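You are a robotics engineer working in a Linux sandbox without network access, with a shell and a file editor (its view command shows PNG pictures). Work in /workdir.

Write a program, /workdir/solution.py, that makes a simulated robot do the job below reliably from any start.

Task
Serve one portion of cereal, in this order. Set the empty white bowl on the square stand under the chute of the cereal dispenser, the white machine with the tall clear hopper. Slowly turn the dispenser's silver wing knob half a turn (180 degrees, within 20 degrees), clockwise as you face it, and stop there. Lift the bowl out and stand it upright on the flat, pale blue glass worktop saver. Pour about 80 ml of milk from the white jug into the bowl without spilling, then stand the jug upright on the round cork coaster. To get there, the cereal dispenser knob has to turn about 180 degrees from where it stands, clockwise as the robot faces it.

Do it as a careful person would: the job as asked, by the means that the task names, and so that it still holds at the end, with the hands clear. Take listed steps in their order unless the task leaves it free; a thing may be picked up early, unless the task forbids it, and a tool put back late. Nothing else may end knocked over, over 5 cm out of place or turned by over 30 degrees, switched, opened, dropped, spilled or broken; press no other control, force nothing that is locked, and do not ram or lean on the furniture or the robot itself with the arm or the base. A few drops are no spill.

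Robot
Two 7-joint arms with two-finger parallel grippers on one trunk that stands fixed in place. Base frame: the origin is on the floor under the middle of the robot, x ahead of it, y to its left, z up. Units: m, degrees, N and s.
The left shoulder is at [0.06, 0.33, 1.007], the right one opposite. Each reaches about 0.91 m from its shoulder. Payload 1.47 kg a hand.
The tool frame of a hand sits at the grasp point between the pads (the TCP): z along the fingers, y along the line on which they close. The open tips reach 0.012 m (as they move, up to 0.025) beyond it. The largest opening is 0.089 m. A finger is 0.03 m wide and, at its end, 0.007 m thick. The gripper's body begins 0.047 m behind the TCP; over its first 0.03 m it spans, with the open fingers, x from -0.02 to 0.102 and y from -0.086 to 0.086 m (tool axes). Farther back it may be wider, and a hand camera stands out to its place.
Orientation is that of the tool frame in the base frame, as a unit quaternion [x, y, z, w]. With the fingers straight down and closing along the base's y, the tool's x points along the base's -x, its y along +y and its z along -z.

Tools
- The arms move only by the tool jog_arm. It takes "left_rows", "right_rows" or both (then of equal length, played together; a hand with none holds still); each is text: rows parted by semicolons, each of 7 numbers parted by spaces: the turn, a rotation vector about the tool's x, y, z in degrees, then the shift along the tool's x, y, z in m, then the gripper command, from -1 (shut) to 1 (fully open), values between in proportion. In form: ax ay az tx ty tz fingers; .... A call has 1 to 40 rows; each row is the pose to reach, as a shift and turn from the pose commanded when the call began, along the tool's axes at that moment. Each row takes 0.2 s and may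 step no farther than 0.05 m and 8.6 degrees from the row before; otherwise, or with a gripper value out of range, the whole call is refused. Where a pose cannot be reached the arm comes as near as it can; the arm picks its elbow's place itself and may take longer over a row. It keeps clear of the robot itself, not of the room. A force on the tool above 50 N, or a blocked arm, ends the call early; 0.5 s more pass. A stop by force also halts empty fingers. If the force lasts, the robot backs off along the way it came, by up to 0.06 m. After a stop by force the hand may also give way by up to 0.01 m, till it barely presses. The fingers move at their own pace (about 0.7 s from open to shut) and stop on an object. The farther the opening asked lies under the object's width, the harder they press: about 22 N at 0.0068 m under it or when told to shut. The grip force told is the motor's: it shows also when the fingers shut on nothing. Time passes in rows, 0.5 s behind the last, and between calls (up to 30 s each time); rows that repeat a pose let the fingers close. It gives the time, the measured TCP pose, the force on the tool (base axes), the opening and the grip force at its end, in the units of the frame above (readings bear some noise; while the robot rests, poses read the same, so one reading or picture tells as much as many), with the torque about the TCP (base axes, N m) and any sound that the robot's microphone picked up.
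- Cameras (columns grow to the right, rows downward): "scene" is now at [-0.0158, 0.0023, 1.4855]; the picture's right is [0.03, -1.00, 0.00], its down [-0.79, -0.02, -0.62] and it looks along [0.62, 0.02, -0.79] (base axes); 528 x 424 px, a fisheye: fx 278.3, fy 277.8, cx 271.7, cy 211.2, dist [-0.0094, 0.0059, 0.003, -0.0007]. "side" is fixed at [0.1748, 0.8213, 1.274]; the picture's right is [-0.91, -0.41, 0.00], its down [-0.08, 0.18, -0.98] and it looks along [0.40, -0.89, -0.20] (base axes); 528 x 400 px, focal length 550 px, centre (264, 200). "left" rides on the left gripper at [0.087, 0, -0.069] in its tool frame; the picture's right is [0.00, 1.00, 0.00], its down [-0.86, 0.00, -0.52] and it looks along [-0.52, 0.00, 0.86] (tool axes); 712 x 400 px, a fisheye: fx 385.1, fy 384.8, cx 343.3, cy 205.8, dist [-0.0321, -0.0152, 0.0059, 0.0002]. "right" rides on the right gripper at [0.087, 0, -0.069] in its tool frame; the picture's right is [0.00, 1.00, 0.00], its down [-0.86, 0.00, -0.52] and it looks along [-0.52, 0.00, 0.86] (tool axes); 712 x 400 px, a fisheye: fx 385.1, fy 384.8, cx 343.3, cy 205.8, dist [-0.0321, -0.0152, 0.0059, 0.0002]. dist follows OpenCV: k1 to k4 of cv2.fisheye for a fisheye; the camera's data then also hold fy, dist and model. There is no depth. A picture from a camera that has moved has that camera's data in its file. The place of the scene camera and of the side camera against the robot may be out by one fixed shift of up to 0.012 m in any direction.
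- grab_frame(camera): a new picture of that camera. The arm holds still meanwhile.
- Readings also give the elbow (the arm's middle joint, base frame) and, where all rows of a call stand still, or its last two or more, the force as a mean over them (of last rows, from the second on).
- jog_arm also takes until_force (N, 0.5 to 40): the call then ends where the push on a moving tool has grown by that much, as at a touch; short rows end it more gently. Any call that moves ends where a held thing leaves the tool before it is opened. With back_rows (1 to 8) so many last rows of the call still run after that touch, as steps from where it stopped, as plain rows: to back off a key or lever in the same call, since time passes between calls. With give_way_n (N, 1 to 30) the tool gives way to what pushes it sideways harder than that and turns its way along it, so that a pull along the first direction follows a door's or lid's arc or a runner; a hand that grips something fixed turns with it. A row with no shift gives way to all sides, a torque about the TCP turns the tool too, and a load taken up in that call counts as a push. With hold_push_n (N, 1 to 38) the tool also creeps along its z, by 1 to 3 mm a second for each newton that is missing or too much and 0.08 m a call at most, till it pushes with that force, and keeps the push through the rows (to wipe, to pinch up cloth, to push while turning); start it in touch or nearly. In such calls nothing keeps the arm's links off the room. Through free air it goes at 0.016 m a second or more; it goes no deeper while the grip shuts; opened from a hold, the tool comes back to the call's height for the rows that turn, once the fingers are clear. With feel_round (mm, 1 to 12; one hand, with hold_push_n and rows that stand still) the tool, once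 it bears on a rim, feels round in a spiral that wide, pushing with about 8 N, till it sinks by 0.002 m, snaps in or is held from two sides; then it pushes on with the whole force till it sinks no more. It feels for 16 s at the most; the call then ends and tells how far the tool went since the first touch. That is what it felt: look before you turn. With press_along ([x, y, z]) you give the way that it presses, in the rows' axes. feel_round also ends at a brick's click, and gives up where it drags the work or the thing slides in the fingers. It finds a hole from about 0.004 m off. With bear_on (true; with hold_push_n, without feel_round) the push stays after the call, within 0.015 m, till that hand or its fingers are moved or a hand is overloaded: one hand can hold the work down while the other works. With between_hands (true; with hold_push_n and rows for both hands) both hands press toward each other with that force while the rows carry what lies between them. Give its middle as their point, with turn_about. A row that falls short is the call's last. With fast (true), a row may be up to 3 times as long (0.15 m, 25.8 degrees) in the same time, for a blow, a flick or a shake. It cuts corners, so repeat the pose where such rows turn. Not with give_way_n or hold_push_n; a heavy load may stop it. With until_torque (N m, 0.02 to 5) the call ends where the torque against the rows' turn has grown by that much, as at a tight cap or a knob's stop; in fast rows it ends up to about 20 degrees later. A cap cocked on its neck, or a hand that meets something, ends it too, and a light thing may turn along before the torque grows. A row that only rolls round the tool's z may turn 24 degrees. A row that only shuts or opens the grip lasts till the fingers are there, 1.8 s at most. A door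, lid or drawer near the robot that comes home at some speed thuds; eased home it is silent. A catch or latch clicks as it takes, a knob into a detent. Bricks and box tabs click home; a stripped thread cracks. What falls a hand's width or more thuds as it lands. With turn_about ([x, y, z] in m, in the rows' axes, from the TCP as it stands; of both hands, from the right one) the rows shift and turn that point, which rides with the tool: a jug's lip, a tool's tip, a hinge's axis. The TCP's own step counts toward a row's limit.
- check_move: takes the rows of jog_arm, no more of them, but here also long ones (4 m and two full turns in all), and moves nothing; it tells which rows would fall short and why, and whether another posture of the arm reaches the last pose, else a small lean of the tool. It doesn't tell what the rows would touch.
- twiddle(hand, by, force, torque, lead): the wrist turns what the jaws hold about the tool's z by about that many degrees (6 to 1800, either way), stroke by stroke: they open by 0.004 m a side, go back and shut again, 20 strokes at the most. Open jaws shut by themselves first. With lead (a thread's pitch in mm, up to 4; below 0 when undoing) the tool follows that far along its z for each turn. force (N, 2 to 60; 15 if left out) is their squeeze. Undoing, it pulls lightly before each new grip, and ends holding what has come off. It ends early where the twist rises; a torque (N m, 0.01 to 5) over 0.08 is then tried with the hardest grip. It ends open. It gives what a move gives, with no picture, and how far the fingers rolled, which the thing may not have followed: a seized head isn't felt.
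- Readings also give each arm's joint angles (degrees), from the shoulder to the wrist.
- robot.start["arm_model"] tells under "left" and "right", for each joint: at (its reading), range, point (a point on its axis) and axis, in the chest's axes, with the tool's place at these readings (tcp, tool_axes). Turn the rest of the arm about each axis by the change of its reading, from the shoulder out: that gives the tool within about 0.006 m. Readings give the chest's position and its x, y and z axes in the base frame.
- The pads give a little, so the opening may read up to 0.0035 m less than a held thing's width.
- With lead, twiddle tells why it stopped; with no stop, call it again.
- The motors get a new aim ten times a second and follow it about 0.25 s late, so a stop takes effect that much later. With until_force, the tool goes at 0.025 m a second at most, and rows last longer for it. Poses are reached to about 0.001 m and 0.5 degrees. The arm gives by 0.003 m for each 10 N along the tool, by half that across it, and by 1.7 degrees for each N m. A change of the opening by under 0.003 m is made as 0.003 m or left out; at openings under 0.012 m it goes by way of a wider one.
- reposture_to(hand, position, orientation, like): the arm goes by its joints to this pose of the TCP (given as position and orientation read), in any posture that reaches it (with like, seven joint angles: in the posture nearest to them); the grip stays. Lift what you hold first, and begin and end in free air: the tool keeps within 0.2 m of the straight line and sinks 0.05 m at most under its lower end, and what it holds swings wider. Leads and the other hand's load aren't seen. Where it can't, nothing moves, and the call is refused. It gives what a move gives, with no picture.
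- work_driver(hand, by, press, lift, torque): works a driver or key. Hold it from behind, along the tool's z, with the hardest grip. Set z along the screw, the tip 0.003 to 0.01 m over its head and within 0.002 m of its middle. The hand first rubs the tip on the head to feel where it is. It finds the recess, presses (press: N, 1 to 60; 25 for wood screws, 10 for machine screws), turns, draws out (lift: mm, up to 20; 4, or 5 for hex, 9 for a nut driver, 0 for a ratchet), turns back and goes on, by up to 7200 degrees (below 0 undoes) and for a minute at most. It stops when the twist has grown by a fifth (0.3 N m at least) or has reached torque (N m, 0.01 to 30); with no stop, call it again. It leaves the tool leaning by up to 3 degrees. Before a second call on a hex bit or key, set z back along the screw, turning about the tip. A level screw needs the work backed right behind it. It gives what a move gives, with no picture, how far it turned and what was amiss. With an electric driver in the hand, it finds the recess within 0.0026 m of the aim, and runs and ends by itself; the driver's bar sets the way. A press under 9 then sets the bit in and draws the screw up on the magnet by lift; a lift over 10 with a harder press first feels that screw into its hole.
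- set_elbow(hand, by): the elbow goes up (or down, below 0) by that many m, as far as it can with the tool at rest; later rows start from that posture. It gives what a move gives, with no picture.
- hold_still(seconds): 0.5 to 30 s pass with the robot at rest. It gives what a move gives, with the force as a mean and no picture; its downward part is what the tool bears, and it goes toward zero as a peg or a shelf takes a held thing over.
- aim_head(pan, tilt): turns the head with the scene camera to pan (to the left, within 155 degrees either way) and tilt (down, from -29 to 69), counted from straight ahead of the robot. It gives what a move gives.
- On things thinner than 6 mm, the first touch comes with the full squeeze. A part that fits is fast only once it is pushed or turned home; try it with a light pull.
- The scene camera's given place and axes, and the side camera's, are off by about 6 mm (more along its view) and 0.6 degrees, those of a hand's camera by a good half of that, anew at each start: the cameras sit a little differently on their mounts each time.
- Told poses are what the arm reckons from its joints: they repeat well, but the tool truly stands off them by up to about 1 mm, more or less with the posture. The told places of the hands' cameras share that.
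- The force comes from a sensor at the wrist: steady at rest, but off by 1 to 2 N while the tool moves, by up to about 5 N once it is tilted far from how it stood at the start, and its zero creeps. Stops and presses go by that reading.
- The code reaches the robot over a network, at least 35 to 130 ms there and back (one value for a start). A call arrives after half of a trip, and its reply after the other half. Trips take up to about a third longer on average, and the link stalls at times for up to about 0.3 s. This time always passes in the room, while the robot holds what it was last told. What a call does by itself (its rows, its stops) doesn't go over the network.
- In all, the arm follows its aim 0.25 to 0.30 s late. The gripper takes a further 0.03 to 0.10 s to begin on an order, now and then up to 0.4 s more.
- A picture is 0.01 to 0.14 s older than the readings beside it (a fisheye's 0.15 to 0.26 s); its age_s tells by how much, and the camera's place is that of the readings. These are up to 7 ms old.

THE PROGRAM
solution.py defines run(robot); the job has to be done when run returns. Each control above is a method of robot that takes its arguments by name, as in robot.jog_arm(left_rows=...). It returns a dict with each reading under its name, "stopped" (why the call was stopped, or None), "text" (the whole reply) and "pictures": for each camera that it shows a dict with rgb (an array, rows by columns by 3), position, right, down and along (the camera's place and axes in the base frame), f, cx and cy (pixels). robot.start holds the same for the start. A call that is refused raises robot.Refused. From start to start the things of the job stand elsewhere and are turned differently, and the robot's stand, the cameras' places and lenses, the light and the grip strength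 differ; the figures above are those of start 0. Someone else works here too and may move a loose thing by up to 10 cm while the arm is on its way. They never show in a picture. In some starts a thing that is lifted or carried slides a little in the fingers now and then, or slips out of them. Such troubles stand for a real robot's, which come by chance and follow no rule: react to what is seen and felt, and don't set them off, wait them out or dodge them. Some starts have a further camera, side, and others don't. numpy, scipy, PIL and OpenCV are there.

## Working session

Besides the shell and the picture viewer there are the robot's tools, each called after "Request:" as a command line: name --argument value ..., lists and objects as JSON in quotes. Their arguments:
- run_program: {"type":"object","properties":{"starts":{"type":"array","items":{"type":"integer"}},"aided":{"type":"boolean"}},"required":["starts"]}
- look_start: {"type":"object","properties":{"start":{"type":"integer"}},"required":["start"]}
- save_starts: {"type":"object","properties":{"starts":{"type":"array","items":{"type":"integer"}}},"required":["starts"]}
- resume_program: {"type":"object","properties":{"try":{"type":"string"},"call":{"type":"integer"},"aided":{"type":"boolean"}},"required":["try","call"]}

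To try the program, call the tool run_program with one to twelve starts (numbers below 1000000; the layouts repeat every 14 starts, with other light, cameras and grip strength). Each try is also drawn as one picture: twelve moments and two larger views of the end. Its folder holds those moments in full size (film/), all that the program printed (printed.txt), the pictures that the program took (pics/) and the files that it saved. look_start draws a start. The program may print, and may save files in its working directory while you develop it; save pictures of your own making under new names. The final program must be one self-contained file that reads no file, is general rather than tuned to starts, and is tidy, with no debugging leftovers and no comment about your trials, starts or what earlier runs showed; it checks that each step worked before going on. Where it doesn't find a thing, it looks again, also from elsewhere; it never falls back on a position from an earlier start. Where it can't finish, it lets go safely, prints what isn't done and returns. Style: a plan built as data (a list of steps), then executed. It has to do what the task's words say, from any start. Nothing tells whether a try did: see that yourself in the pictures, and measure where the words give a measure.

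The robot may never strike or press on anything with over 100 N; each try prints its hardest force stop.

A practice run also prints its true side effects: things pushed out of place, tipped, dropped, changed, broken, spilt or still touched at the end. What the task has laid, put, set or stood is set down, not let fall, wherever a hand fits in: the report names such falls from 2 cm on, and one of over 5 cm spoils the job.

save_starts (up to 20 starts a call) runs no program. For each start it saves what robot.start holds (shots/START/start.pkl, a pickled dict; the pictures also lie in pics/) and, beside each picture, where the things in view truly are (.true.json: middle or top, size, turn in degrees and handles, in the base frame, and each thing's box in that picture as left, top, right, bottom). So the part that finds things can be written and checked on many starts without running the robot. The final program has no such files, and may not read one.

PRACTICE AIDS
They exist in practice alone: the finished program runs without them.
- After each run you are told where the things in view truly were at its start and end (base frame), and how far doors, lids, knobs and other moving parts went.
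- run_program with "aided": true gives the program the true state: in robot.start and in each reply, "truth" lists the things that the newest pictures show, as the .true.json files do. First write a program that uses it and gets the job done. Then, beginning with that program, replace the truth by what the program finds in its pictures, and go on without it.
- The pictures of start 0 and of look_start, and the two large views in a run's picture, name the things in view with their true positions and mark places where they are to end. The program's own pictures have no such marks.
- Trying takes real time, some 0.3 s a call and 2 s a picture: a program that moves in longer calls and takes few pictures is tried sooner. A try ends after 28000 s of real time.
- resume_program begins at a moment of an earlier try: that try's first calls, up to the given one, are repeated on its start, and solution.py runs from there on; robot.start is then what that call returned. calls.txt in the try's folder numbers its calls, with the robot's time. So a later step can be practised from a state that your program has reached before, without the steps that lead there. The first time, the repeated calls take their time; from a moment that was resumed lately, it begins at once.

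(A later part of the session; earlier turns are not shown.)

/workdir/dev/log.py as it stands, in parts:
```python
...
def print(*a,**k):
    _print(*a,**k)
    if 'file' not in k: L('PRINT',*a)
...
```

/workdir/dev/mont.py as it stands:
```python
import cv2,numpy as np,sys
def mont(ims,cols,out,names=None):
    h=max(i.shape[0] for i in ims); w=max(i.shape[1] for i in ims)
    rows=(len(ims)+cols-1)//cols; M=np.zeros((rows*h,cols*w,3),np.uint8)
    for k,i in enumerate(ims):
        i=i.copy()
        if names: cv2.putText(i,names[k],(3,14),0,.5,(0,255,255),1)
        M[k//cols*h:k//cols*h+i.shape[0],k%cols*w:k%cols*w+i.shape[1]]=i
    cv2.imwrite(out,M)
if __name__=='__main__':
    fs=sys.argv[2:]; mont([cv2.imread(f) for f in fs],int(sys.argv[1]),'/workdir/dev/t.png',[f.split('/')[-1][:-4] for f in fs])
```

Request:
run_program --starts '[3010,3011,3012,3013,3014,3015,3016,3017,3018,3019,3020,3021]' --aided false

```text
start 3010: the program ran to its end; ended at 324 s after 162 calls; force stops 0; side effects: none; picture: runs/019_start3010/film.png
truly, at the start (base frame, m): cereal bowl middle [0.741, 0.258, 0.933], turned -176.0 degrees; cereal dispenser stand top [0.705, 0.02, 0.916], turned -90.0 degrees; cereal dispenser knob middle [0.662, 0.02, 1.064], turned to 0.0 degrees (shut 0.0, open 360.0); glass worktop saver middle [0.71, -0.33, 0.907], turned -88.0 degrees; milk jug middle [0.523, 0.021, 0.955], turned -39.0 degrees; cork coaster middle [0.485, -0.222, 0.908], turned -111.0 degrees; cereal dispenser middle [0.72, 0.02, 1.1], turned -90.0 degrees
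truly, at the end (base frame, m): cereal bowl middle [0.698, -0.309, 0.938], turned 124.0 degrees; cereal dispenser stand top [0.703, 0.021, 0.916], turned -90.0 degrees; cereal dispenser knob middle [0.66, 0.021, 1.064], turned to 178.0 degrees (shut 0.0, open 360.0); glass worktop saver middle [0.71, -0.33, 0.907], turned -88.0 degrees; milk jug middle [0.505, -0.207, 0.961], turned 30.0 degrees; cork coaster middle [0.485, -0.222, 0.908], turned -111.0 degrees; kettle switch middle [0.671, -0.73, 0.943], turned to 0.0 degrees (shut 0.0, open 14.0)
truly, parts that move: cereal dispenser knob turns from 0 (shut) to 360 (open) degrees: 0 at the start, -0.5 to 179.6 on the way, 178 at the end; kettle switch turns from 0 (shut) to 14 (open) degrees: 0 at the start, 0 to 0 on the way, 0 at the end; kettle lid turns from 0 (shut) to 82 (open) degrees: -0 at the start, -0 to -0 on the way, -0 at the end; wall switch of the power bank socket turns from -12 (shut) to 12 (open) degrees: 12 at the start, 12 to 12 on the way, 12 at the end; swing bin flap turns from -65 (shut) to 65 (open) degrees: 0 at the start, 0 to 0 on the way, 0 at the end
done: knob turned by 180 degrees, 82 ml of milk poured

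start 3011: the program ran to its end; ended at 368 s after 186 calls; force stops 0; side effects: none; picture: runs/019_start3011/film.png
truly, at the start (base frame, m): cereal bowl middle [0.568, 0.446, 0.933], turned -143.0 degrees; cereal dispenser stand top [0.705, 0.07, 0.916], turned -90.0 degrees; cereal dispenser knob middle [0.662, 0.07, 1.064], turned to 0.0 degrees (shut 0.0, open 360.0); glass worktop saver middle [0.71, -0.28, 0.907], turned -88.0 degrees; milk jug middle [0.548, 0.038, 0.955], turned 101.0 degrees; cork coaster middle [0.477, -0.158, 0.908], turned 84.0 degrees
truly, at the end (base frame, m): cereal bowl middle [0.701, -0.262, 0.938], turned -175.0 degrees; cereal dispenser stand top [0.705, 0.07, 0.916], turned -90.0 degrees; cereal dispenser knob middle [0.661, 0.07, 1.064], turned to 180.0 degrees (shut 0.0, open 360.0); glass worktop saver middle [0.71, -0.28, 0.907], turned -88.0 degrees; milk jug middle [0.495, -0.142, 0.961], turned 45.0 degrees; cork coaster middle [0.477, -0.158, 0.908], turned 84.0 degrees; kettle switch middle [0.671, -0.68, 0.943], turned to 0.0 degrees (shut 0.0, open 14.0)
truly, parts that move: cereal dispenser knob turns from 0 (shut) to 360 (open) degrees: 0 at the start, -0.2 to 180 on the way, 180 at the end; kettle switch turns from 0 (shut) to 14 (open) degrees: 0 at the start, 0 to 0 on the way, 0 at the end; kettle lid turns from 0 (shut) to 82 (open) degrees: -0 at the start, -0 to -0 on the way, -0 at the end; swing bin flap turns from -65 (shut) to 65 (open) degrees: 0 at the start, 0 to 0 on the way, 0 at the end
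pour the milk: the jug has slid in the fingers
done: knob turned by 180 degrees, 82 ml of milk poured

start 3012: the program ran to its end; ended at 314 s after 163 calls; force stops 0; side effects: none; picture: runs/019_start3012/film.png
truly, at the start (base frame, m): cereal bowl middle [0.755, 0.336, 0.933], turned 89.0 degrees; cereal dispenser stand top [0.705, -0.03, 0.916], turned -90.0 degrees; cereal dispenser knob middle [0.662, -0.03, 1.064], turned to 0.0 degrees (shut 0.0, open 360.0); glass worktop saver middle [0.71, -0.38, 0.907], turned -88.0 degrees; milk jug middle [0.518, 0.029, 0.955], turned 19.0 degrees; cork coaster middle [0.505, -0.364, 0.908], turned 165.0 degrees; cereal dispenser middle [0.72, -0.03, 1.1], turned -90.0 degrees
truly, at the end (base frame, m): cereal bowl middle [0.699, -0.36, 0.938], turned 28.0 degrees; cereal dispenser stand top [0.705, -0.03, 0.916], turned -90.0 degrees; cereal dispenser knob middle [0.661, -0.03, 1.064], turned to 181.2 degrees (shut 0.0, open 360.0); glass worktop saver middle [0.71, -0.38, 0.907], turned -88.0 degrees; milk jug middle [0.531, -0.359, 0.961], turned 15.0 degrees; cork coaster middle [0.505, -0.364, 0.908], turned 165.0 degrees
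truly, parts that move: cereal dispenser knob turns from 0 (shut) to 360 (open) degrees: 0 at the start, 0 to 181.2 on the way, 181.2 at the end; kettle switch turns from 0 (shut) to 14 (open) degrees: 0 at the start, 0 to 0 on the way, 0 at the end; kettle lid turns from 0 (shut) to 82 (open) degrees: -0 at the start, -0 to -0 on the way, -0 at the end; wall switch of the power bank socket turns from -12 (shut) to 12 (open) degrees: 12 at the start, 12 to 12 on the way, 12 at the end; second worktop socket switch turns from -7 (shut) to 7 (open) degrees: 7 at the start, 7 to 7 on the way, 7 at the end; worktop socket switch turns from -7 (shut) to 7 (open) degrees: -7 at the start, -7 to -7 on the way, -7 at the end; swing bin flap turns from -65 (shut) to 65 (open) degrees: 0 at the start, 0 to 0 on the way, 0 at the end
done: knob turned by 180 degrees, 81 ml of milk poured

start 3013: the program ran to its end; ended at 389 s after 203 calls; force stops 0; side effects: none; picture: runs/019_start3013/film.png
truly, at the start (base frame, m): cereal bowl middle [0.675, 0.434, 0.933], turned -34.0 degrees; cereal dispenser stand top [0.705, 0.07, 0.916], turned -90.0 degrees; cereal dispenser knob middle [0.662, 0.07, 1.064], turned to 0.0 degrees (shut 0.0, open 360.0); glass worktop saver middle [0.71, -0.28, 0.907], turned -88.0 degrees; milk jug middle [0.537, 0.124, 0.955], turned 45.0 degrees; cork coaster middle [0.5, -0.303, 0.908], turned -8.0 degrees
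truly, at the end (base frame, m): cereal bowl middle [0.699, -0.262, 0.938], turned -75.0 degrees; cereal dispenser stand top [0.703, 0.07, 0.916], turned -90.0 degrees; cereal dispenser knob middle [0.659, 0.07, 1.064], turned to 178.9 degrees (shut 0.0, open 360.0); glass worktop saver middle [0.71, -0.28, 0.907], turned -88.0 degrees; milk jug middle [0.515, -0.296, 0.961], turned 30.0 degrees; cork coaster middle [0.5, -0.303, 0.908], turned -8.0 degrees; kettle switch middle [0.671, -0.68, 0.943], turned to 0.0 degrees (shut 0.0, open 14.0)
truly, parts that move: cereal dispenser knob turns from 0 (shut) to 360 (open) degrees: 0 at the start, -0.1 to 179.9 on the way, 178.9 at the end; kettle switch turns from 0 (shut) to 14 (open) degrees: 0 at the start, 0 to 0 on the way, 0 at the end; kettle lid turns from 0 (shut) to 82 (open) degrees: -0 at the start, -0 to -0 on the way, -0 at the end; wall switch of the power bank socket turns from -12 (shut) to 12 (open) degrees: 12 at the start, 12 to 12 on the way, 12 at the end; swing bin flap turns from -65 (shut) to 65 (open) degrees: 0 at the start, 0 to 0 on the way, 0 at the end
stand the bowl on the saver: the bowl rests on something
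pour the milk: the jug has slid in the fingers
done: knob turned by 180 degrees, 79 ml of milk poured

start 3014: the program ran to its end; ended at 313 s after 159 calls; force stops 0; side effects: none; picture: runs/019_start3014/film.png
truly, at the start (base frame, m): cereal bowl middle [0.595, 0.432, 0.933], turned 130.0 degrees; cereal dispenser stand top [0.705, 0.07, 0.916], turned -90.0 degrees; cereal dispenser knob middle [0.662, 0.07, 1.064], turned to 0.0 degrees (shut 0.0, open 360.0); glass worktop saver middle [0.71, -0.28, 0.907], turned -88.0 degrees; milk jug middle [0.513, -0.004, 0.955], turned -3.0 degrees; cork coaster middle [0.494, -0.266, 0.908], turned -178.0 degrees
truly, at the end (base frame, m): cereal bowl middle [0.699, -0.26, 0.938], turned 90.0 degrees; cereal dispenser stand top [0.705, 0.07, 0.916], turned -90.0 degrees; cereal dispenser knob middle [0.662, 0.07, 1.064], turned to 180.0 degrees (shut 0.0, open 360.0); glass worktop saver middle [0.71, -0.28, 0.907], turned -88.0 degrees; milk jug middle [0.515, -0.255, 0.961], turned 30.0 degrees; cork coaster middle [0.494, -0.266, 0.908], turned -178.0 degrees; kettle switch middle [0.671, -0.68, 0.943], turned to 0.0 degrees (shut 0.0, open 14.0)
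truly, parts that move: cereal dispenser knob turns from 0 (shut) to 360 (open) degrees: 0 at the start, 0 to 180 on the way, 180 at the end; kettle switch turns from 0 (shut) to 14 (open) degrees: 0 at the start, 0 to 0 on the way, 0 at the end; kettle lid turns from 0 (shut) to 82 (open) degrees: -0 at the start, -0 to -0 on the way, -0 at the end; swing bin flap turns from -65 (shut) to 65 (open) degrees: 0 at the start, 0 to 0 on the way, 0 at the end
done: knob turned by 180 degrees, 82 ml of milk poured

start 3015: the program ran to its end; ended at 364 s after 187 calls; force stops 0; side effects: none; picture: runs/019_start3015/film.png
truly, at the start (base frame, m): cereal bowl middle [0.732, 0.309, 0.933], turned 157.0 degrees; cereal dispenser stand top [0.705, 0.02, 0.916], turned -90.0 degrees; cereal dispenser knob middle [0.662, 0.02, 1.064], turned to 0.0 degrees (shut 0.0, open 360.0); glass worktop saver middle [0.71, -0.33, 0.907], turned -88.0 degrees; milk jug middle [0.545, 0.03, 0.955], turned 175.0 degrees; cork coaster middle [0.479, -0.269, 0.908], turned 99.0 degrees
truly, at the end (base frame, m): cereal bowl middle [0.698, -0.31, 0.938], turned 107.0 degrees; cereal dispenser stand top [0.705, 0.02, 0.916], turned -90.0 degrees; cereal dispenser knob middle [0.661, 0.02, 1.064], turned to 180.3 degrees (shut 0.0, open 360.0); glass worktop saver middle [0.71, -0.33, 0.907], turned -88.0 degrees; milk jug middle [0.504, -0.264, 0.961], turned 15.0 degrees; cork coaster middle [0.479, -0.269, 0.908], turned 99.0 degrees; kettle switch middle [0.671, -0.73, 0.943], turned to 0.0 degrees (shut 0.0, open 14.0)
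truly, parts that move: cereal dispenser knob turns from 0 (shut) to 360 (open) degrees: 0 at the start, 0 to 180.3 on the way, 180.3 at the end; kettle switch turns from 0 (shut) to 14 (open) degrees: 0 at the start, 0 to 0 on the way, 0 at the end; kettle lid turns from 0 (shut) to 82 (open) degrees: -0 at the start, -0 to -0 on the way, -0 at the end; wall switch of the power bank socket turns from -12 (shut) to 12 (open) degrees: 12 at the start, 12 to 12 on the way, 12 at the end; second worktop socket switch turns from -7 (shut) to 7 (open) degrees: 7 at the start, 7 to 7 on the way, 7 at the end; worktop socket switch turns from -7 (shut) to 7 (open) degrees: -7 at the start, -7 to -7 on the way, -7 at the end; swing bin flap turns from -65 (shut) to 65 (open) degrees: 0 at the start, 0 to 0 on the way, 0 at the end
done: knob turned by 180 degrees, 83 ml of milk poured

start 3016: the program ran to its end; ended at 317 s after 158 calls; force stops 0; side effects: none; picture: runs/019_start3016/film.png
truly, at the start (base frame, m): cereal bowl middle [0.58, 0.35, 0.933], turned -86.0 degrees; cereal dispenser stand top [0.705, -0.03, 0.916], turned -90.0 degrees; cereal dispenser knob middle [0.662, -0.03, 1.064], turned to 0.0 degrees (shut 0.0, open 360.0); glass worktop saver middle [0.71, -0.38, 0.907], turned -88.0 degrees; milk jug middle [0.511, 0.009, 0.955], turned -26.0 degrees; cork coaster middle [0.488, -0.372, 0.908], turned 28.0 degrees; cereal dispenser middle [0.72, -0.03, 1.1], turned -90.0 degrees
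truly, at the end (base frame, m): cereal bowl middle [0.7, -0.36, 0.938], turned -135.0 degrees; cereal dispenser stand top [0.704, -0.031, 0.916], turned -90.0 degrees; cereal dispenser knob middle [0.661, -0.031, 1.064], turned to 178.4 degrees (shut 0.0, open 360.0); glass worktop saver middle [0.71, -0.38, 0.907], turned -88.0 degrees; milk jug middle [0.51, -0.373, 0.961], turned 0.0 degrees; cork coaster middle [0.488, -0.372, 0.908], turned 28.0 degrees
truly, parts that move: cereal dispenser knob turns from 0 (shut) to 360 (open) degrees: 0 at the start, 0 to 180.1 on the way, 178.4 at the end; kettle lid turns from 0 (shut) to 82 (open) degrees: -0 at the start, -0 to -0 on the way, -0 at the end; kettle switch turns from 0 (shut) to 14 (open) degrees: 0 at the start, 0 to 0 on the way, 0 at the end; swing bin flap turns from -65 (shut) to 65 (open) degrees: 0 at the start, 0 to 0 on the way, 0 at the end
done: knob turned by 180 degrees, 81 ml of milk poured

start 3017: the program ran to its end; ended at 309 s after 161 calls; force stops 0; side effects: none; picture: runs/019_start3017/film.png
truly, at the start (base frame, m): cereal bowl middle [0.636, 0.49, 0.933], turned 114.0 degrees; cereal dispenser stand top [0.755, 0.07, 0.916], turned -90.0 degrees; cereal dispenser knob middle [0.712, 0.07, 1.064], turned to 0.0 degrees (shut 0.0, open 360.0); glass worktop saver middle [0.76, -0.28, 0.907], turned -88.0 degrees; milk jug middle [0.59, 0.095, 0.955], turned 95.0 degrees; cork coaster middle [0.54, -0.305, 0.908], turned 10.0 degrees
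truly, at the end (base frame, m): cereal bowl middle [0.747, -0.262, 0.938], turned 87.0 degrees; cereal dispenser stand top [0.755, 0.07, 0.916], turned -90.0 degrees; cereal dispenser knob middle [0.711, 0.07, 1.064], turned to 181.0 degrees (shut 0.0, open 360.0); glass worktop saver middle [0.76, -0.28, 0.907], turned -88.0 degrees; milk jug middle [0.56, -0.299, 0.961], turned 15.0 degrees; cork coaster middle [0.54, -0.305, 0.908], turned 10.0 degrees
truly, parts that move: cereal dispenser knob turns from 0 (shut) to 360 (open) degrees: 0 at the start, 0 to 181.1 on the way, 181 at the end; kettle lid turns from 0 (shut) to 82 (open) degrees: -0 at the start, -0 to -0 on the way, -0 at the end; kettle switch turns from 0 (shut) to 14 (open) degrees: 0 at the start, 0 to 0 on the way, 0 at the end; swing bin flap turns from -65 (shut) to 65 (open) degrees: 0 at the start, 0 to 0 on the way, 0 at the end
done: knob turned by 180 degrees, 79 ml of milk poured

start 3018: the program ran to its end; ended at 313 s after 161 calls; force stops 0; side effects: none; picture: runs/019_start3018/film.png
truly, at the start (base frame, m): cereal bowl middle [0.551, 0.327, 0.933], turned 8.0 degrees; cereal dispenser stand top [0.705, 0.07, 0.916], turned -90.0 degrees; cereal dispenser knob middle [0.662, 0.07, 1.064], turned to 0.0 degrees (shut 0.0, open 360.0); glass worktop saver middle [0.71, -0.28, 0.907], turned -88.0 degrees; milk jug middle [0.48, 0.049, 0.955], turned 103.0 degrees; cork coaster middle [0.5, -0.17, 0.908], turned -90.0 degrees
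truly, at the end (base frame, m): cereal bowl middle [0.699, -0.262, 0.938], turned -23.0 degrees; cereal dispenser stand top [0.705, 0.07, 0.916], turned -90.0 degrees; cereal dispenser knob middle [0.661, 0.07, 1.064], turned to 180.0 degrees (shut 0.0, open 360.0); glass worktop saver middle [0.71, -0.28, 0.907], turned -88.0 degrees; milk jug middle [0.522, -0.158, 0.961], turned 30.0 degrees; cork coaster middle [0.5, -0.17, 0.908], turned -90.0 degrees; kettle switch middle [0.671, -0.68, 0.943], turned to 0.0 degrees (shut 0.0, open 14.0)
truly, parts that move: cereal dispenser knob turns from 0 (shut) to 360 (open) degrees: 0 at the start, 0 to 180 on the way, 180 at the end; kettle switch turns from 0 (shut) to 14 (open) degrees: 0 at the start, 0 to 0 on the way, 0 at the end; kettle lid turns from 0 (shut) to 82 (open) degrees: -0 at the start, -0 to -0 on the way, -0 at the end; swing bin flap turns from -65 (shut) to 65 (open) degrees: 0 at the start, 0 to 0 on the way, 0 at the end
done: knob turned by 180 degrees, 83 ml of milk poured

start 3019: the program ran to its end; ended at 301 s after 163 calls; force stops 0; side effects: none; picture: runs/019_start3019/film.png
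truly, at the start (base frame, m): cereal bowl middle [0.59, 0.238, 0.933], turned 158.0 degrees; cereal dispenser stand top [0.705, 0.02, 0.916], turned -90.0 degrees; cereal dispenser knob middle [0.662, 0.02, 1.064], turned to 0.0 degrees (shut 0.0, open 360.0); glass worktop saver middle [0.71, -0.33, 0.907], turned -88.0 degrees; milk jug middle [0.522, -0.004, 0.955], turned 96.0 degrees; cork coaster middle [0.5, -0.22, 0.908], turned -90.0 degrees
truly, at the end (base frame, m): cereal bowl middle [0.699, -0.311, 0.938], turned 128.0 degrees; cereal dispenser stand top [0.705, 0.021, 0.916], turned -90.0 degrees; cereal dispenser knob middle [0.661, 0.021, 1.064], turned to 179.6 degrees (shut 0.0, open 360.0); glass worktop saver middle [0.71, -0.33, 0.907], turned -88.0 degrees; milk jug middle [0.519, -0.208, 0.961], turned 30.0 degrees; cork coaster middle [0.5, -0.22, 0.908], turned -90.0 degrees; kettle switch middle [0.671, -0.73, 0.943], turned to 0.0 degrees (shut 0.0, open 14.0)
truly, parts that move: cereal dispenser knob turns from 0 (shut) to 360 (open) degrees: 0 at the start, 0 to 179.6 on the way, 179.6 at the end; kettle switch turns from 0 (shut) to 14 (open) degrees: 0 at the start, 0 to 0 on the way, 0 at the end; kettle lid turns from 0 (shut) to 82 (open) degrees: -0 at the start, -0 to -0 on the way, -0 at the end; swing bin flap turns from -65 (shut) to 65 (open) degrees: 0 at the start, 0 to 0 on the way, 0 at the end
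done: knob turned by 180 degrees, 84 ml of milk poured

start 3020: the program ran to its end; ended at 366 s after 187 calls; force stops 0; side effects: none; picture: runs/019_start3020/film.png
truly, at the start (base frame, m): cereal bowl middle [0.696, 0.445, 0.933], turned -10.0 degrees; cereal dispenser stand top [0.705, 0.07, 0.916], turned -90.0 degrees; cereal dispenser knob middle [0.662, 0.07, 1.064], turned to 0.0 degrees (shut 0.0, open 360.0); glass worktop saver middle [0.71, -0.28, 0.907], turned -88.0 degrees; milk jug middle [0.524, 0.105, 0.955], turned -94.0 degrees; cork coaster middle [0.5, -0.17, 0.908], turned -90.0 degrees
truly, at the end (base frame, m): cereal bowl middle [0.699, -0.259, 0.938], turned -72.0 degrees; cereal dispenser stand top [0.705, 0.07, 0.916], turned -90.0 degrees; cereal dispenser knob middle [0.661, 0.071, 1.064], turned to 180.0 degrees (shut 0.0, open 360.0); glass worktop saver middle [0.71, -0.28, 0.907], turned -88.0 degrees; milk jug middle [0.52, -0.157, 0.961], turned 30.0 degrees; cork coaster middle [0.5, -0.17, 0.908], turned -90.0 degrees; kettle switch middle [0.671, -0.68, 0.943], turned to 0.0 degrees (shut 0.0, open 14.0)
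truly, parts that move: cereal dispenser knob turns from 0 (shut) to 360 (open) degrees: 0 at the start, 0 to 180 on the way, 180 at the end; kettle switch turns from 0 (shut) to 14 (open) degrees: 0 at the start, 0 to 0 on the way, 0 at the end; kettle lid turns from 0 (shut) to 82 (open) degrees: -0 at the start, -0 to -0 on the way, -0 at the end; wall switch of the power bank socket turns from -12 (shut) to 12 (open) degrees: 12 at the start, 12 to 12 on the way, 12 at the end; swing bin flap turns from -65 (shut) to 65 (open) degrees: 0 at the start, 0 to 0 on the way, 0 at the end
done: knob turned by 180 degrees, 81 ml of milk poured

start 3021: the program ran to its end; ended at 308 s after 162 calls; force stops 0; side effects: none; picture: runs/019_start3021/film.png
truly, at the start (base frame, m): cereal bowl middle [0.743, 0.404, 0.933], turned -4.0 degrees; cereal dispenser stand top [0.755, 0.12, 0.916], turned -90.0 degrees; cereal dispenser knob middle [0.712, 0.12, 1.064], turned to 0.0 degrees (shut 0.0, open 360.0); glass worktop saver middle [0.76, -0.23, 0.907], turned -88.0 degrees; milk jug middle [0.575, 0.106, 0.955], turned 10.0 degrees; cork coaster middle [0.55, -0.12, 0.908], turned -90.0 degrees
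truly, at the end (base frame, m): cereal bowl middle [0.749, -0.211, 0.938], turned -50.0 degrees; cereal dispenser stand top [0.755, 0.119, 0.916], turned -90.0 degrees; cereal dispenser knob middle [0.711, 0.119, 1.064], turned to 180.4 degrees (shut 0.0, open 360.0); glass worktop saver middle [0.76, -0.23, 0.907], turned -88.0 degrees; milk jug middle [0.569, -0.11, 0.961], turned 30.0 degrees; cork coaster middle [0.55, -0.12, 0.908], turned -90.0 degrees
truly, parts that move: cereal dispenser knob turns from 0 (shut) to 360 (open) degrees: 0 at the start, 0 to 180.4 on the way, 180.4 at the end; kettle switch turns from 0 (shut) to 14 (open) degrees: 0 at the start, 0 to 0 on the way, 0 at the end; kettle lid turns from 0 (shut) to 82 (open) degrees: -0 at the start, -0 to -0 on the way, -0 at the end; wall switch of the power bank socket turns from -12 (shut) to 12 (open) degrees: 12 at the start, 12 to 12 on the way, 12 at the end; swing bin flap turns from -65 (shut) to 65 (open) degrees: 0 at the start, 0 to 0 on the way, 0 at the end
done: knob turned by 180 degrees, 80 ml of milk poured
```

```bash
cd /workdir && sed -n 420,800p solution.py
```

```text
            best = np.argmax(scores)
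            rated.append((scores[best], shift(offsets[best]) @ guess))
            scores[np.linalg.norm(offsets - offsets[best], axis=1) < 0.02] = 0
    chosen = []
    for _, pose in sorted(rated, key=lambda entry: -entry[0]):
        if all(apart(pose, other) > 0.02 for other in chosen):
            chosen.append(pose)
    return chosen[:keep]


def likely_turns(view, look, pose):
    """The pose turned to the two yaws at which the outline suits the picture best."""
    scale = view.scale(pose[None, :3, 3])
    blur = float(np.clip(0.002 * scale, 0.8, 4))
    scorer, offsets = Scorer(view, look, blur), block((-1, 0, 1), (-1, 0, 1), (0,)) * blur / scale
    turns = [pose @ spin(Z, yaw) for yaw in range(0, 360, 10)]
    scores = np.array([scorer.rate(turned, offsets, 2 * blur).max() for turned in turns])
    scores *= (scores >= np.roll(scores, 1)) & (scores >= np.roll(scores, -1))
    return [turns[i] for i in np.argsort(-scores)[:2]]


def slid_poses(view, look, poses, pinch, keep=6):
    """The likeliest poses of a thing that has slid between two pads, whose normal is the pinch frame's y."""
    blur = 4
    scorer = Scorer(view, look, blur)
    offsets = block(np.arange(-0.018, 0.019, 0.0015), (0,), np.arange(-0.039, 0.007, 0.0015)) @ pinch[:3, :3].T
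    rated = []
    for pose, swing in itertools.product(poses, range(-30, 31, 5)):
        swung = nudged(pose, (0, 0, 0, 0, swing, 0), pinch)
        scores = scorer.rate(swung, offsets, 2.5 * blur) * (1 - abs(swing) / 200)
        rated.append((scores.max(), shift(offsets[np.argmax(scores)]) @ swung))
    return [pose for _, pose in sorted(rated, key=lambda entry: -entry[0])[:keep]]


def mount_error(view, look, pose, slack):
    """How the camera truly sits against its told place, from a thing whose pose is known; None if unseen."""
    sighting = fit(view, look, pose, slack, view.camera)
    return inverse(view.camera) @ pose @ inverse(sighting.pose) @ view.camera if sighting.support > 0.55 else None


def inner_radius(height):
    return JUG_INSIDE[0] + JUG_INSIDE[1] * height


def milk_level(view, jug):
    """Height of the dark line where the milk meets the jug's inner wall; None if there is no clear one."""
    heights = np.arange(JUG_FLOOR, 0.082, 0.00025)
    wall = lathe([(inner_radius(height), height) for height in heights], count=120).reshape(len(heights), -1, 3)
    wall[..., 2] -= wall[..., :2] @ jug[2, :2] / jug[2, 2]
    eye = moved(inverse(jug), view.camera[:3, 3])
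    through_mouth = wall + (eye - wall) * ((JUG_HEIGHT - wall[..., 2:]) / (eye[2] - wall[..., 2:]))
    uv = view.pixels(moved(jug, wall))
    shown = view.is_free(uv) & (np.linalg.norm(through_mouth[..., :2], axis=2) < inner_radius(JUG_HEIGHT) - 0.003)
    light = np.log(smooth_lookup(view.light, uv) + 10)
    dip = gaussian_filter1d(light, 16, axis=0, mode="nearest") - gaussian_filter1d(light, 3, axis=0, mode="nearest")
    depth = (np.clip(dip, -0.15, 0.15) * shown).sum(axis=1) / (shown.sum(axis=1) + 5)
    best = np.argmax(depth)
    return float(heights[best]) if depth[best] > 0.025 else None


def milk_below(tilt, point):
    """ml that the jug holds under the level plane through this point of it, when tilted to its spout."""
    across, heights = np.arange(-0.036, 0.036, 0.0002), np.arange(JUG_FLOOR, JUG_HEIGHT, 0.0002)[:, None] + 0.0001
    chords = 2 * np.sqrt(np.maximum(inner_radius(heights) ** 2 - across ** 2, 0))
    above = (heights - point[2]) * np.cos(np.radians(tilt)) - (across - point[1]) * np.sin(np.radians(tilt))
    return float(chords[above < 0].sum() * 0.0002 ** 2 * 1e6)


def wing_angle(view, dispenser):
    """Angle of the knob's wing from upright, clockwise from the front; None if it does not stand out."""
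    angles, lengths = np.arange(-90, 90), np.linspace(-0.019, 0.019, 20)
    section = block((KNOB[0] + 0.002,), np.linspace(-0.009, 0.009, 25), lengths) - KNOB * X
    ridges = []
    for angle in angles:
        points = moved(dispenser @ shift(KNOB) @ spin(X, angle), section)
        light = np.log(smooth_lookup(view.light, view.pixels(points)) + 20).reshape(25, -1)
        ridges.append(np.abs(np.median(np.diff(light, axis=0), axis=1)).sum())
    ridges = gaussian_filter1d(ridges, 2, mode="wrap")
    return float(angles[np.argmax(ridges)]) if ridges.max() > 2 * np.median(ridges) else None


# ---------------------------------------------------------------- room and reach

def edge_points(part, spacing=0.014):
    """Corners of a convex part and points along its edges."""
    hull = ConvexHull(part)
    points = [part[hull.vertices]]
    for face, neighbours in enumerate(hull.neighbors):
        for corner, other in enumerate(neighbours):
            if face < other and hull.equations[face, :3] @ hull.equations[other, :3] < 0.9:
                a, b = part[np.delete(hull.simplices[face], corner)]
                points.append(np.linspace(a, b, int(np.linalg.norm(b - a) / spacing) + 2)[1:-1])
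    return np.vstack(points)


@functools.lru_cache
def hand_points(opening):
    parts = [PALM, PALM_BOX, HAND_CAMERA, lathe([(0.046, -0.16), (0.05, -0.29)], count=8)]
    return np.vstack([edge_points(part) for part in parts] + [edge_points(part, 1) for part in finger_parts(opening)])


BULK = {"bowl": [lathe([(BOWL_FOOT + 0.01, 0), (0.066, 0.033), (0.077, BOWL_HEIGHT)], count=16)],
        "jug": [np.vstack([lathe([(0.034, 0), (0.039, JUG_HEIGHT)], count=12), LIP]),
                block((0.03, 0.081), (-0.006, 0.006), (0.018, 0.092))],
        "dispenser": [COLUMN, HOUSING, HOPPER, lathe([(0.033, -0.008), (0.033, 0.026)], count=8)[:, ::-1] + KNOB]}
SUPPORTS = {"dispenser": [STAND], "saver": SAVER, "coaster": [lathe([(0.048, 0), (0.048, COASTER_TOP)], count=8)]}
# Keep-out zones for the wall and the rest of the kitchen's things, behind and beyond the work place.
KEEP_OUT = {"dispenser": [block((0.28, 1), (-2, 2), (0, 1)), block((0.135, 0.3), (-0.09, 0.09), (0, 0.2))],
            "saver": [block((0.17, 0.3), (-0.3, 0.3), (0, 0.2)), block((-0.07, 0.3), (-0.7, -0.31), (0, 0.26))]}
COUNTER = block((0.38, 1.2), (-2, 2), (0, WORKTOP))


class Obstacles:
    """Convex parts in the base frame; tells how far points keep from them."""

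    def __init__(self, parts):
        self.parts = [(np.unique(ConvexHull(part).equations.round(6), axis=0).astype(np.float32),
                       part.min(axis=0) - 0.12, part.max(axis=0) + 0.12) for part in parts]

    def gap(self, points):
        flat = points.reshape(-1, 3).astype(np.float32)
        gaps = np.full(len(flat), 0.12, np.float32)
        for planes, low, high in self.parts:
            near = np.flatnonzero(np.all((flat > low) & (flat < high), axis=1))
            depth = (planes[:, :3] @ flat[near].T + planes[:, 3:]).max(axis=0, initial=-1)
            gaps[near] = np.minimum(gaps[near], depth)
        return gaps.reshape(points.shape[:-1])

    def sweep(self, poses, points):
        """The least gap of these points at each of the poses."""
        placed = points.astype(np.float32) @ poses[..., :3, :3].swapaxes(-1, -2).astype(np.float32)
        return self.gap(placed + poses[..., None, :3, 3].astype(np.float32)).min(axis=-1)


def subdivided(routes, count):
    """Routes (route, waypoint, 4, 4) with each leg cut into count steps."""
    a, b = routes[:, :-1], routes[:, 1:]
    share = np.arange(1, count + 1)[:, None] / count
    turns = Rotation.from_matrix((a[..., :3, :3].swapaxes(-1, -2) @ b[..., :3, :3]).reshape(-1, 3, 3)).as_rotvec()
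    steps = Rotation.from_rotvec((turns[:, None] * share).reshape(-1, 3)).as_matrix()
    poses = np.repeat(a[:, :, None], count, axis=2)
    poses[..., :3, :3] = poses[..., :3, :3] @ steps.reshape(*poses.shape[:3], 3, 3)
    poses[..., :3, 3] += (b - a)[:, :, None, :3, 3] * share
    return np.concatenate([routes[:, :1], poses.reshape(len(routes), -1, 4, 4)], axis=1)


class Linkage:
    """An arm's kinematics, for many postures at once."""

    LINK_RADIUS = 0.07

    def __init__(self, model, chest):
        self.zero = np.array(model["at"], float)
        self.low, self.high = np.array(model["range"], float).T
        self.points = moved(chest, np.array(model["point"], float))
        self.axes = unit(np.array(model["axis"], float) @ chest[:3, :3].T)
        tool = shift(model["tcp"])
        tool[:3, :3] = Rotation.from_matrix(np.array(model["tool_axes"]).T).as_matrix()
        self.tool = chest @ tool

    def forward(self, postures):
        """Tool poses, joint points and joint axes."""
        link = np.tile(np.eye(4), (len(postures), 1, 1))
        points, axes = [], []
        for point, axis, angles in zip(self.points, self.axes, np.radians(postures - self.zero).T):
            points.append(link[:, :3, :3] @ point + link[:, :3, 3])
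            axes.append(link[:, :3, :3] @ axis)
            cross = np.cross(np.eye(3), axis)
            turn = np.zeros_like(link)
            turn[:, :3, :3] = np.sin(angles)[:, None, None] * cross + (1 - np.cos(angles))[:, None, None] * cross @ cross
            turn[:, :3, 3] = -turn[:, :3, :3] @ point
            link = link + link @ turn
        return link @ self.tool, np.stack(points, axis=1), np.stack(axes, axis=1)

    def solve(self, targets, postures, rounds, tidy=0.0):
        """Postures near the given ones that reach the targets, and by how much they miss.

        tidy draws the elbow up while the tool stays.
        """
        for done in range(rounds + 1):
            tools, points, axes = self.forward(postures)
            twist = np.cross(tools[:, :3, :3], targets[:, :3, :3], axis=1).sum(axis=2) / 2
            angle = np.arctan2(np.linalg.norm(twist, axis=1), ((tools * targets)[:, :3, :3].sum(axis=(1, 2)) - 1) / 2)
            miss = np.hstack([(targets - tools)[:, :3, 3], 0.3 * unit(twist) * angle[:, None]])
            if done == rounds:
                return postures, np.linalg.norm(miss, axis=1)
            slopes = np.concatenate([np.cross(axes, tools[:, None, :3, 3] - points), 0.3 * axes], axis=2)
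            wish = np.zeros_like(postures)
            if tidy and done < rounds - 3:
                wish[:, :3] = tidy * np.cross(axes[:, :3], points[:, 3:4] - points[:, :3])[..., 2]
                miss -= np.einsum("njk,nj->nk", slopes, wish)
            gram = slopes.swapaxes(1, 2) @ slopes + 1e-4 * np.eye(6)
            step = np.degrees(wish + (slopes @ np.linalg.solve(gram, miss[..., None]))[..., 0])
            step /= np.maximum(1, np.abs(step).max(axis=1, keepdims=True) / 25)
            postures = np.clip(postures + step, self.low, self.high)

    def seeds(self, target):
        """Elbow-up postures towards the target, with the wrist wound in different ways."""
        ahead = self.axes[0, 2] * bearing(place_of(target) - self.points[0])
        return np.array([(ahead, 10, 0, 110, forearm, 50, roll)
                         for forearm in (-100, 0, 100) for roll in (-120, 0, 120)], float)

    def margin(self, postures):
        """Degrees to the nearest joint limit or to the stretched elbow; a straight wrist counts as near one."""
        ends = np.minimum(postures - self.low, self.high - postures).min(axis=-1)
        return np.minimum.reduce([ends, postures[..., 3] - 22, np.abs(postures[..., 5]) + 12])

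    def bones(self, postures):
        """Points along the middle of upper arm and forearm."""
        tools, points, _ = self.forward(postures)
        wrist = tools[:, :3, 3] - 0.247 * tools[:, :3, 2]
        chain = np.stack([points[:, 1], points[:, 3], points[:, 4], wrist], axis=1)
        return np.concatenate([np.linspace(chain[:, i], chain[:, i + 1], n, axis=1)
                               for i, n in enumerate((4, 7, 2))], axis=1)

    def follow(self, paths, postures, obstacles):
        """Run along paths (path, pose, 4, 4) from the postures; gives each one's cost, or infinity."""
        margin, gap = self.margin(postures), np.full(len(paths), np.inf)
        lurch, travel = np.zeros(len(paths)), np.zeros(len(paths))
        for before, targets in zip(paths.swapaxes(0, 1), paths.swapaxes(0, 1)[1:]):
            following, miss = self.solve(targets, postures, 4, tidy=0.1)
            change = np.abs(following - postures).max(axis=1)
            stride = np.linalg.norm((targets - before)[:, :3] * (40, 40, 40, 250), axis=(1, 2))
            lurch, travel = np.maximum(lurch, change / (stride + 3)), travel + change
            margin = np.minimum(margin, np.where(miss < 0.003, self.margin(following), -1))
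            gap = np.minimum(gap, obstacles.gap(self.bones(following)).min(axis=1) - self.LINK_RADIUS)
            postures = following
        cost = 0.5 * np.maximum(30 - margin, 0) + 3 * lurch + 0.01 * travel + 400 * np.maximum(0.03 - gap, 0)
        return np.where((margin > 4) & (gap > 0.005), cost, np.inf)


# ---------------------------------------------------------------- moving

class Arm:
    """One arm with its gripper and its camera."""

    def __init__(self, robot, readings, side):
        self.robot, self.readings, self.side = robot, readings, side
        self.sign = 1 if side == "left" else -1
        chest = shift(readings["chest position"])
        chest[:3, :3] = np.array(readings["chest axes"]).T
        self.linkage = Linkage(readings["arm_model"][side], chest)
        self.asked_opening = OPEN
        self.load = None                 # name of the thing in the fingers
        self.grip = None                 # how they hold it
        self.first_grip = None           # how they took it
        self.unladen = 0.0               # the wrist's upward force just before that

    def reading(self, name):
        return self.readings[f"{self.side}_{name}"]

    @property
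    def pose(self):
        pose = shift(self.reading("position"))
        pose[:3, :3] = Rotation.from_quat(self.reading("orientation")).as_matrix()
        return pose

    @property
    def posture(self):
        return np.array(self.reading("joint angles"), float)

    @property
    def opening(self):
        return self.reading("grip_width")

    @property
    def borne(self):
        """The weight that the fingers carry."""
        return self.unladen - self.reading("wrist_force")[2]

    @property
    def load_pose(self):
        return self.pose @ inverse(self.grip.tool)

    def holds(self):
        return self.load and -0.5 * self.grip.width < self.opening - self.grip.width < 0.008

    def call(self, control, **arguments):
        try:
            reply = getattr(self.robot, control)(**arguments)
        except self.robot.Refused as refusal:
            raise Trouble(f"{control} was refused: {refusal}") from None
        self.readings.update(reply)
        return reply

    def rows(self, poses):
        start, fingers = self.pose, np.clip(2 * self.asked_opening / OPEN - 1, -1, 1)
        rows = [(*turn_between(start, pose), *place_of(inverse(start) @ pose), fingers) for pose in poses]
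        return {f"{self.side}_rows": "; ".join(" ".join(f"{value:.5f}" for value in row) for row in rows)}

    def jog(self, poses, **options):
        """Play these poses, 0.2 s each. Gives why the arm stopped early, or None."""
        while poses:
            start = self.pose
            batch = list(itertools.takewhile(lambda pose: np.linalg.norm(turn_between(start, pose)) < 170, poses[:40]))
            stopped = self.call("jog_arm", **self.rows(batch), **options)["stopped"]
            if stopped:
                return stopped
            poses = poses[len(batch):]
        return None

    def move(self, waypoints, speed=0.15, rate=35, **options):
        """Go along straight legs through the waypoints, starting and stopping gently."""
        fine = [self.pose] + between([self.pose, *waypoints], speed * 0.05, rate * 0.05)
        marks = [0, 1, 3, 6, *range(10, len(fine) - 7, 4), *(len(fine) - 1 - k for k in (6, 3, 1, 0))]
        stopped = self.jog([fine[i] for i in sorted(set(marks)) if 0 < i < len(fine)], **options)
        if stopped:
            raise Stopped(f"the {self.side} arm {stopped}")
        if (np.linalg.norm(place_of(self.pose) - place_of(fine[-1])) > 0.007
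                or np.linalg.norm(turn_between(self.pose, fine[-1])) > 3):
            raise Trouble(f"the {self.side} arm fell short of its goal")

    def steer(self, poses, **pace):
        """Move the load through these poses."""
        self.move([pose @ self.grip.tool for pose in poses], **pace)

    def fingers(self, opening):
        self.asked_opening = opening
        self.jog([self.pose])

    def swing(self, posture, pose):
        """Go to the posture by the joints, in hops short enough to keep near that line."""
        hops = int(np.ceil(np.abs(posture - self.posture).max() / 80 + 1e-6))
        vias = np.linspace(self.posture, posture, hops + 1)[1:]
        for via, tool in zip(vias, [*self.linkage.forward(vias)[0][:-1], pose]):
            reply = self.call("reposture_to", hand=self.side, position=place_of(tool).tolist(), like=via.tolist(),
                              orientation=Rotation.from_matrix(tool[:3, :3]).as_quat().tolist())
            if reply["stopped"]:
                raise Stopped(f"the {self.side} arm {reply['stopped']}")

    def finger_parts(self):
        return [moved(self.pose, part) for part in finger_parts(self.opening)]

    def parts(self):
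        """Convex parts of the arm and its hand, in the base frame."""
        bones = self.linkage.bones(self.posture[None])[0]
        hand = [PALM, PALM_BOX, HAND_CAMERA, rod((0, 0, -0.17), (0, 0, -0.25), 0.055)]
        return ([moved(self.pose, part) for part in hand] + self.finger_parts()
                + [rod(a, b, 0.075) for a, b in zip(bones[::3], bones[3::3])])


# ---------------------------------------------------------------- keeping track of things

THINGS = ("saver", "dispenser", "coaster", "bowl", "jug")
PORTABLE = ("bowl", "jug")
YAW_SLACK = {"saver": 3, "dispenser": 3, "coaster": 0, "bowl": 0, "jug": 8}
HOLD_SLACK = {"bowl": (0.001, 0.001, 0.002, 2, 2, 1), "jug": (0.002, 0.001, 0.002, 1, 2.5, 3)}
BODIES = {**LOOKS, "jug": Look(JUG[:1], [], WHITE)}        # what is searched for
FINGERS = Look(FINGER_ENDS, FINGER_LINKS, BLACK)
STRAY = 0.13                                               # how far a thing may have been moved
HEAD = {"pan": 0, "tilt": 40}
WORK_PLACE = [upright((x, y, WORKTOP)) for x in (0.52, 0.72) for y in np.arange(-0.6, 0.61, 0.2)]


def merit(sighting):
    return sighting.support * min(1.0, sighting.seen / 0.45)


def on_counter(name, pose):
    return moved(pose, SHAPES[name][0])[:, 0].min() > COUNTER[:, 0].min() - 0.02


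class Kitchen:
    """The robot, and what it knows about the things of the job."""

    def __init__(self, robot):
        readings = dict(robot.start)
        self.arms = {side: Arm(robot, readings, side) for side in ("left", "right")}
        self.call = self.arms["left"].call
        self.mount_errors = {}           # camera: how it sits against its told place
        self.things = {}                 # name: pose
        self.doubt = {}                  # name: how far that pose may be off
        self.turned = 0.0                # of the knob
        self.milk = []                   # ml in the jug, before the first pour and after each one

    def loads(self):
        return [arm.load for arm in self.arms.values() if arm.load]

    def view(self, camera):
        picture = self.call("grab_frame", camera=camera)["pictures"][camera]
        view = View(picture, self.mount_errors.get(camera, np.eye(4)))
```

```bash
cd /workdir && ls runs/019_start3010 runs/019_start3010/film; cat dev/m.sh; cat dev/hoops.py; python3 - <<'E'
from PIL import Image
import glob
for f in sorted(glob.glob('runs/019_start3010/film/*'))[-3:]: print(f, Image.open(f).size)
print(Image.open('runs/019_start3010/film.png').size)
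E
```

```text
runs/019_start3010:
calls.txt
film
film.png
pics
printed.txt
solution.py

runs/019_start3010/film:
00_0s.png
01_22s.png
02_38s.png
03_81s.png
04_94s.png
05_118s.png
06_134s.png
07_174s.png
08_204s.png
09_242s.png
10_293s.png
11_324s.png
#!/bin/bash
# usage: m.sh cols scale files
c=$1; s=$2; shift; shift
python3 /workdir/dev/mont.py $c "$@" && python3 -c "
import cv2; i=cv2.imread('/workdir/dev/t.png'); cv2.imwrite('/workdir/dev/t.png',cv2.resize(i,None,fx=$s,fy=$s,interpolation=cv2.INTER_AREA))"
import sys,glob,cv2,numpy as np
from PIL import Image
tiles=[]
for d in sorted(sum([glob.glob(f'/workdir/runs/{p}_start*') for p in sys.argv[1:]],[])):
    fs=sorted(glob.glob(d+'/pics/*_scene.png'))
    if len(fs)<8: continue
    a,b=[np.asarray(Image.open(f).convert('RGB')).astype(np.float32) for f in (fs[2],fs[-1])]
    w=lambda x:cv2.GaussianBlur((x[...,0]-x[...,2]),(0,0),0.8)
    dw=w(b)-cv2.dilate(w(a),np.ones((3,3),np.uint8))
    m=(dw>13)&(w(b)>12)
    m[:150]=0
    n,lab,st,c=cv2.connectedComponentsWithStats(m.astype(np.uint8))
    white=cv2.blur((b.min(axis=2)>0.75*np.percentile(b.min(axis=2)[150:260,150:450],97)).astype(np.float32),(21,21))
    out=[(int(c[i][0]),int(c[i][1]),int(st[i][4])) for i in range(1,n) if 60<c[i][0]<470 and c[i][1]<330]
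    big=cv2.dilate(m.astype(np.uint8),np.ones((13,13),np.uint8)); n2,lab2,st2,c2=cv2.connectedComponentsWithStats(big)
    sizes=[m[lab2==i].sum() for i in range(1,n2)]
    main=np.argmax(sizes)+1 if sizes else 0
    stray=[o for o in out if np.hypot(o[0]-c2[main][0],o[1]-c2[main][1])>17]
    print(d.split('/')[-1],stray)
    if stray:
        im=b.astype(np.uint8).copy()
        for x,y,_ in stray: cv2.circle(im,(x,y),8,(255,0,0),1)
        im=cv2.resize(im[130:330,140:470],None,fx=1.45,fy=1.45,interpolation=cv2.INTER_CUBIC); cv2.putText(im,d.split('/')[-1],(3,14),0,.5,(255,255,0),1); tiles.append(im)
if tiles:
    while len(tiles)%3: tiles.append(tiles[0]*0)
    Image.fromarray(np.vstack([np.hstack(tiles[i:i+3]) for i in range(0,len(tiles),3)])).save('/workdir/dev/t.png')
runs/019_start3010/film/09_242s.png (640, 400)
runs/019_start3010/film/10_293s.png (640, 400)
runs/019_start3010/film/11_324s.png (640, 400)
(1280, 1000)
```

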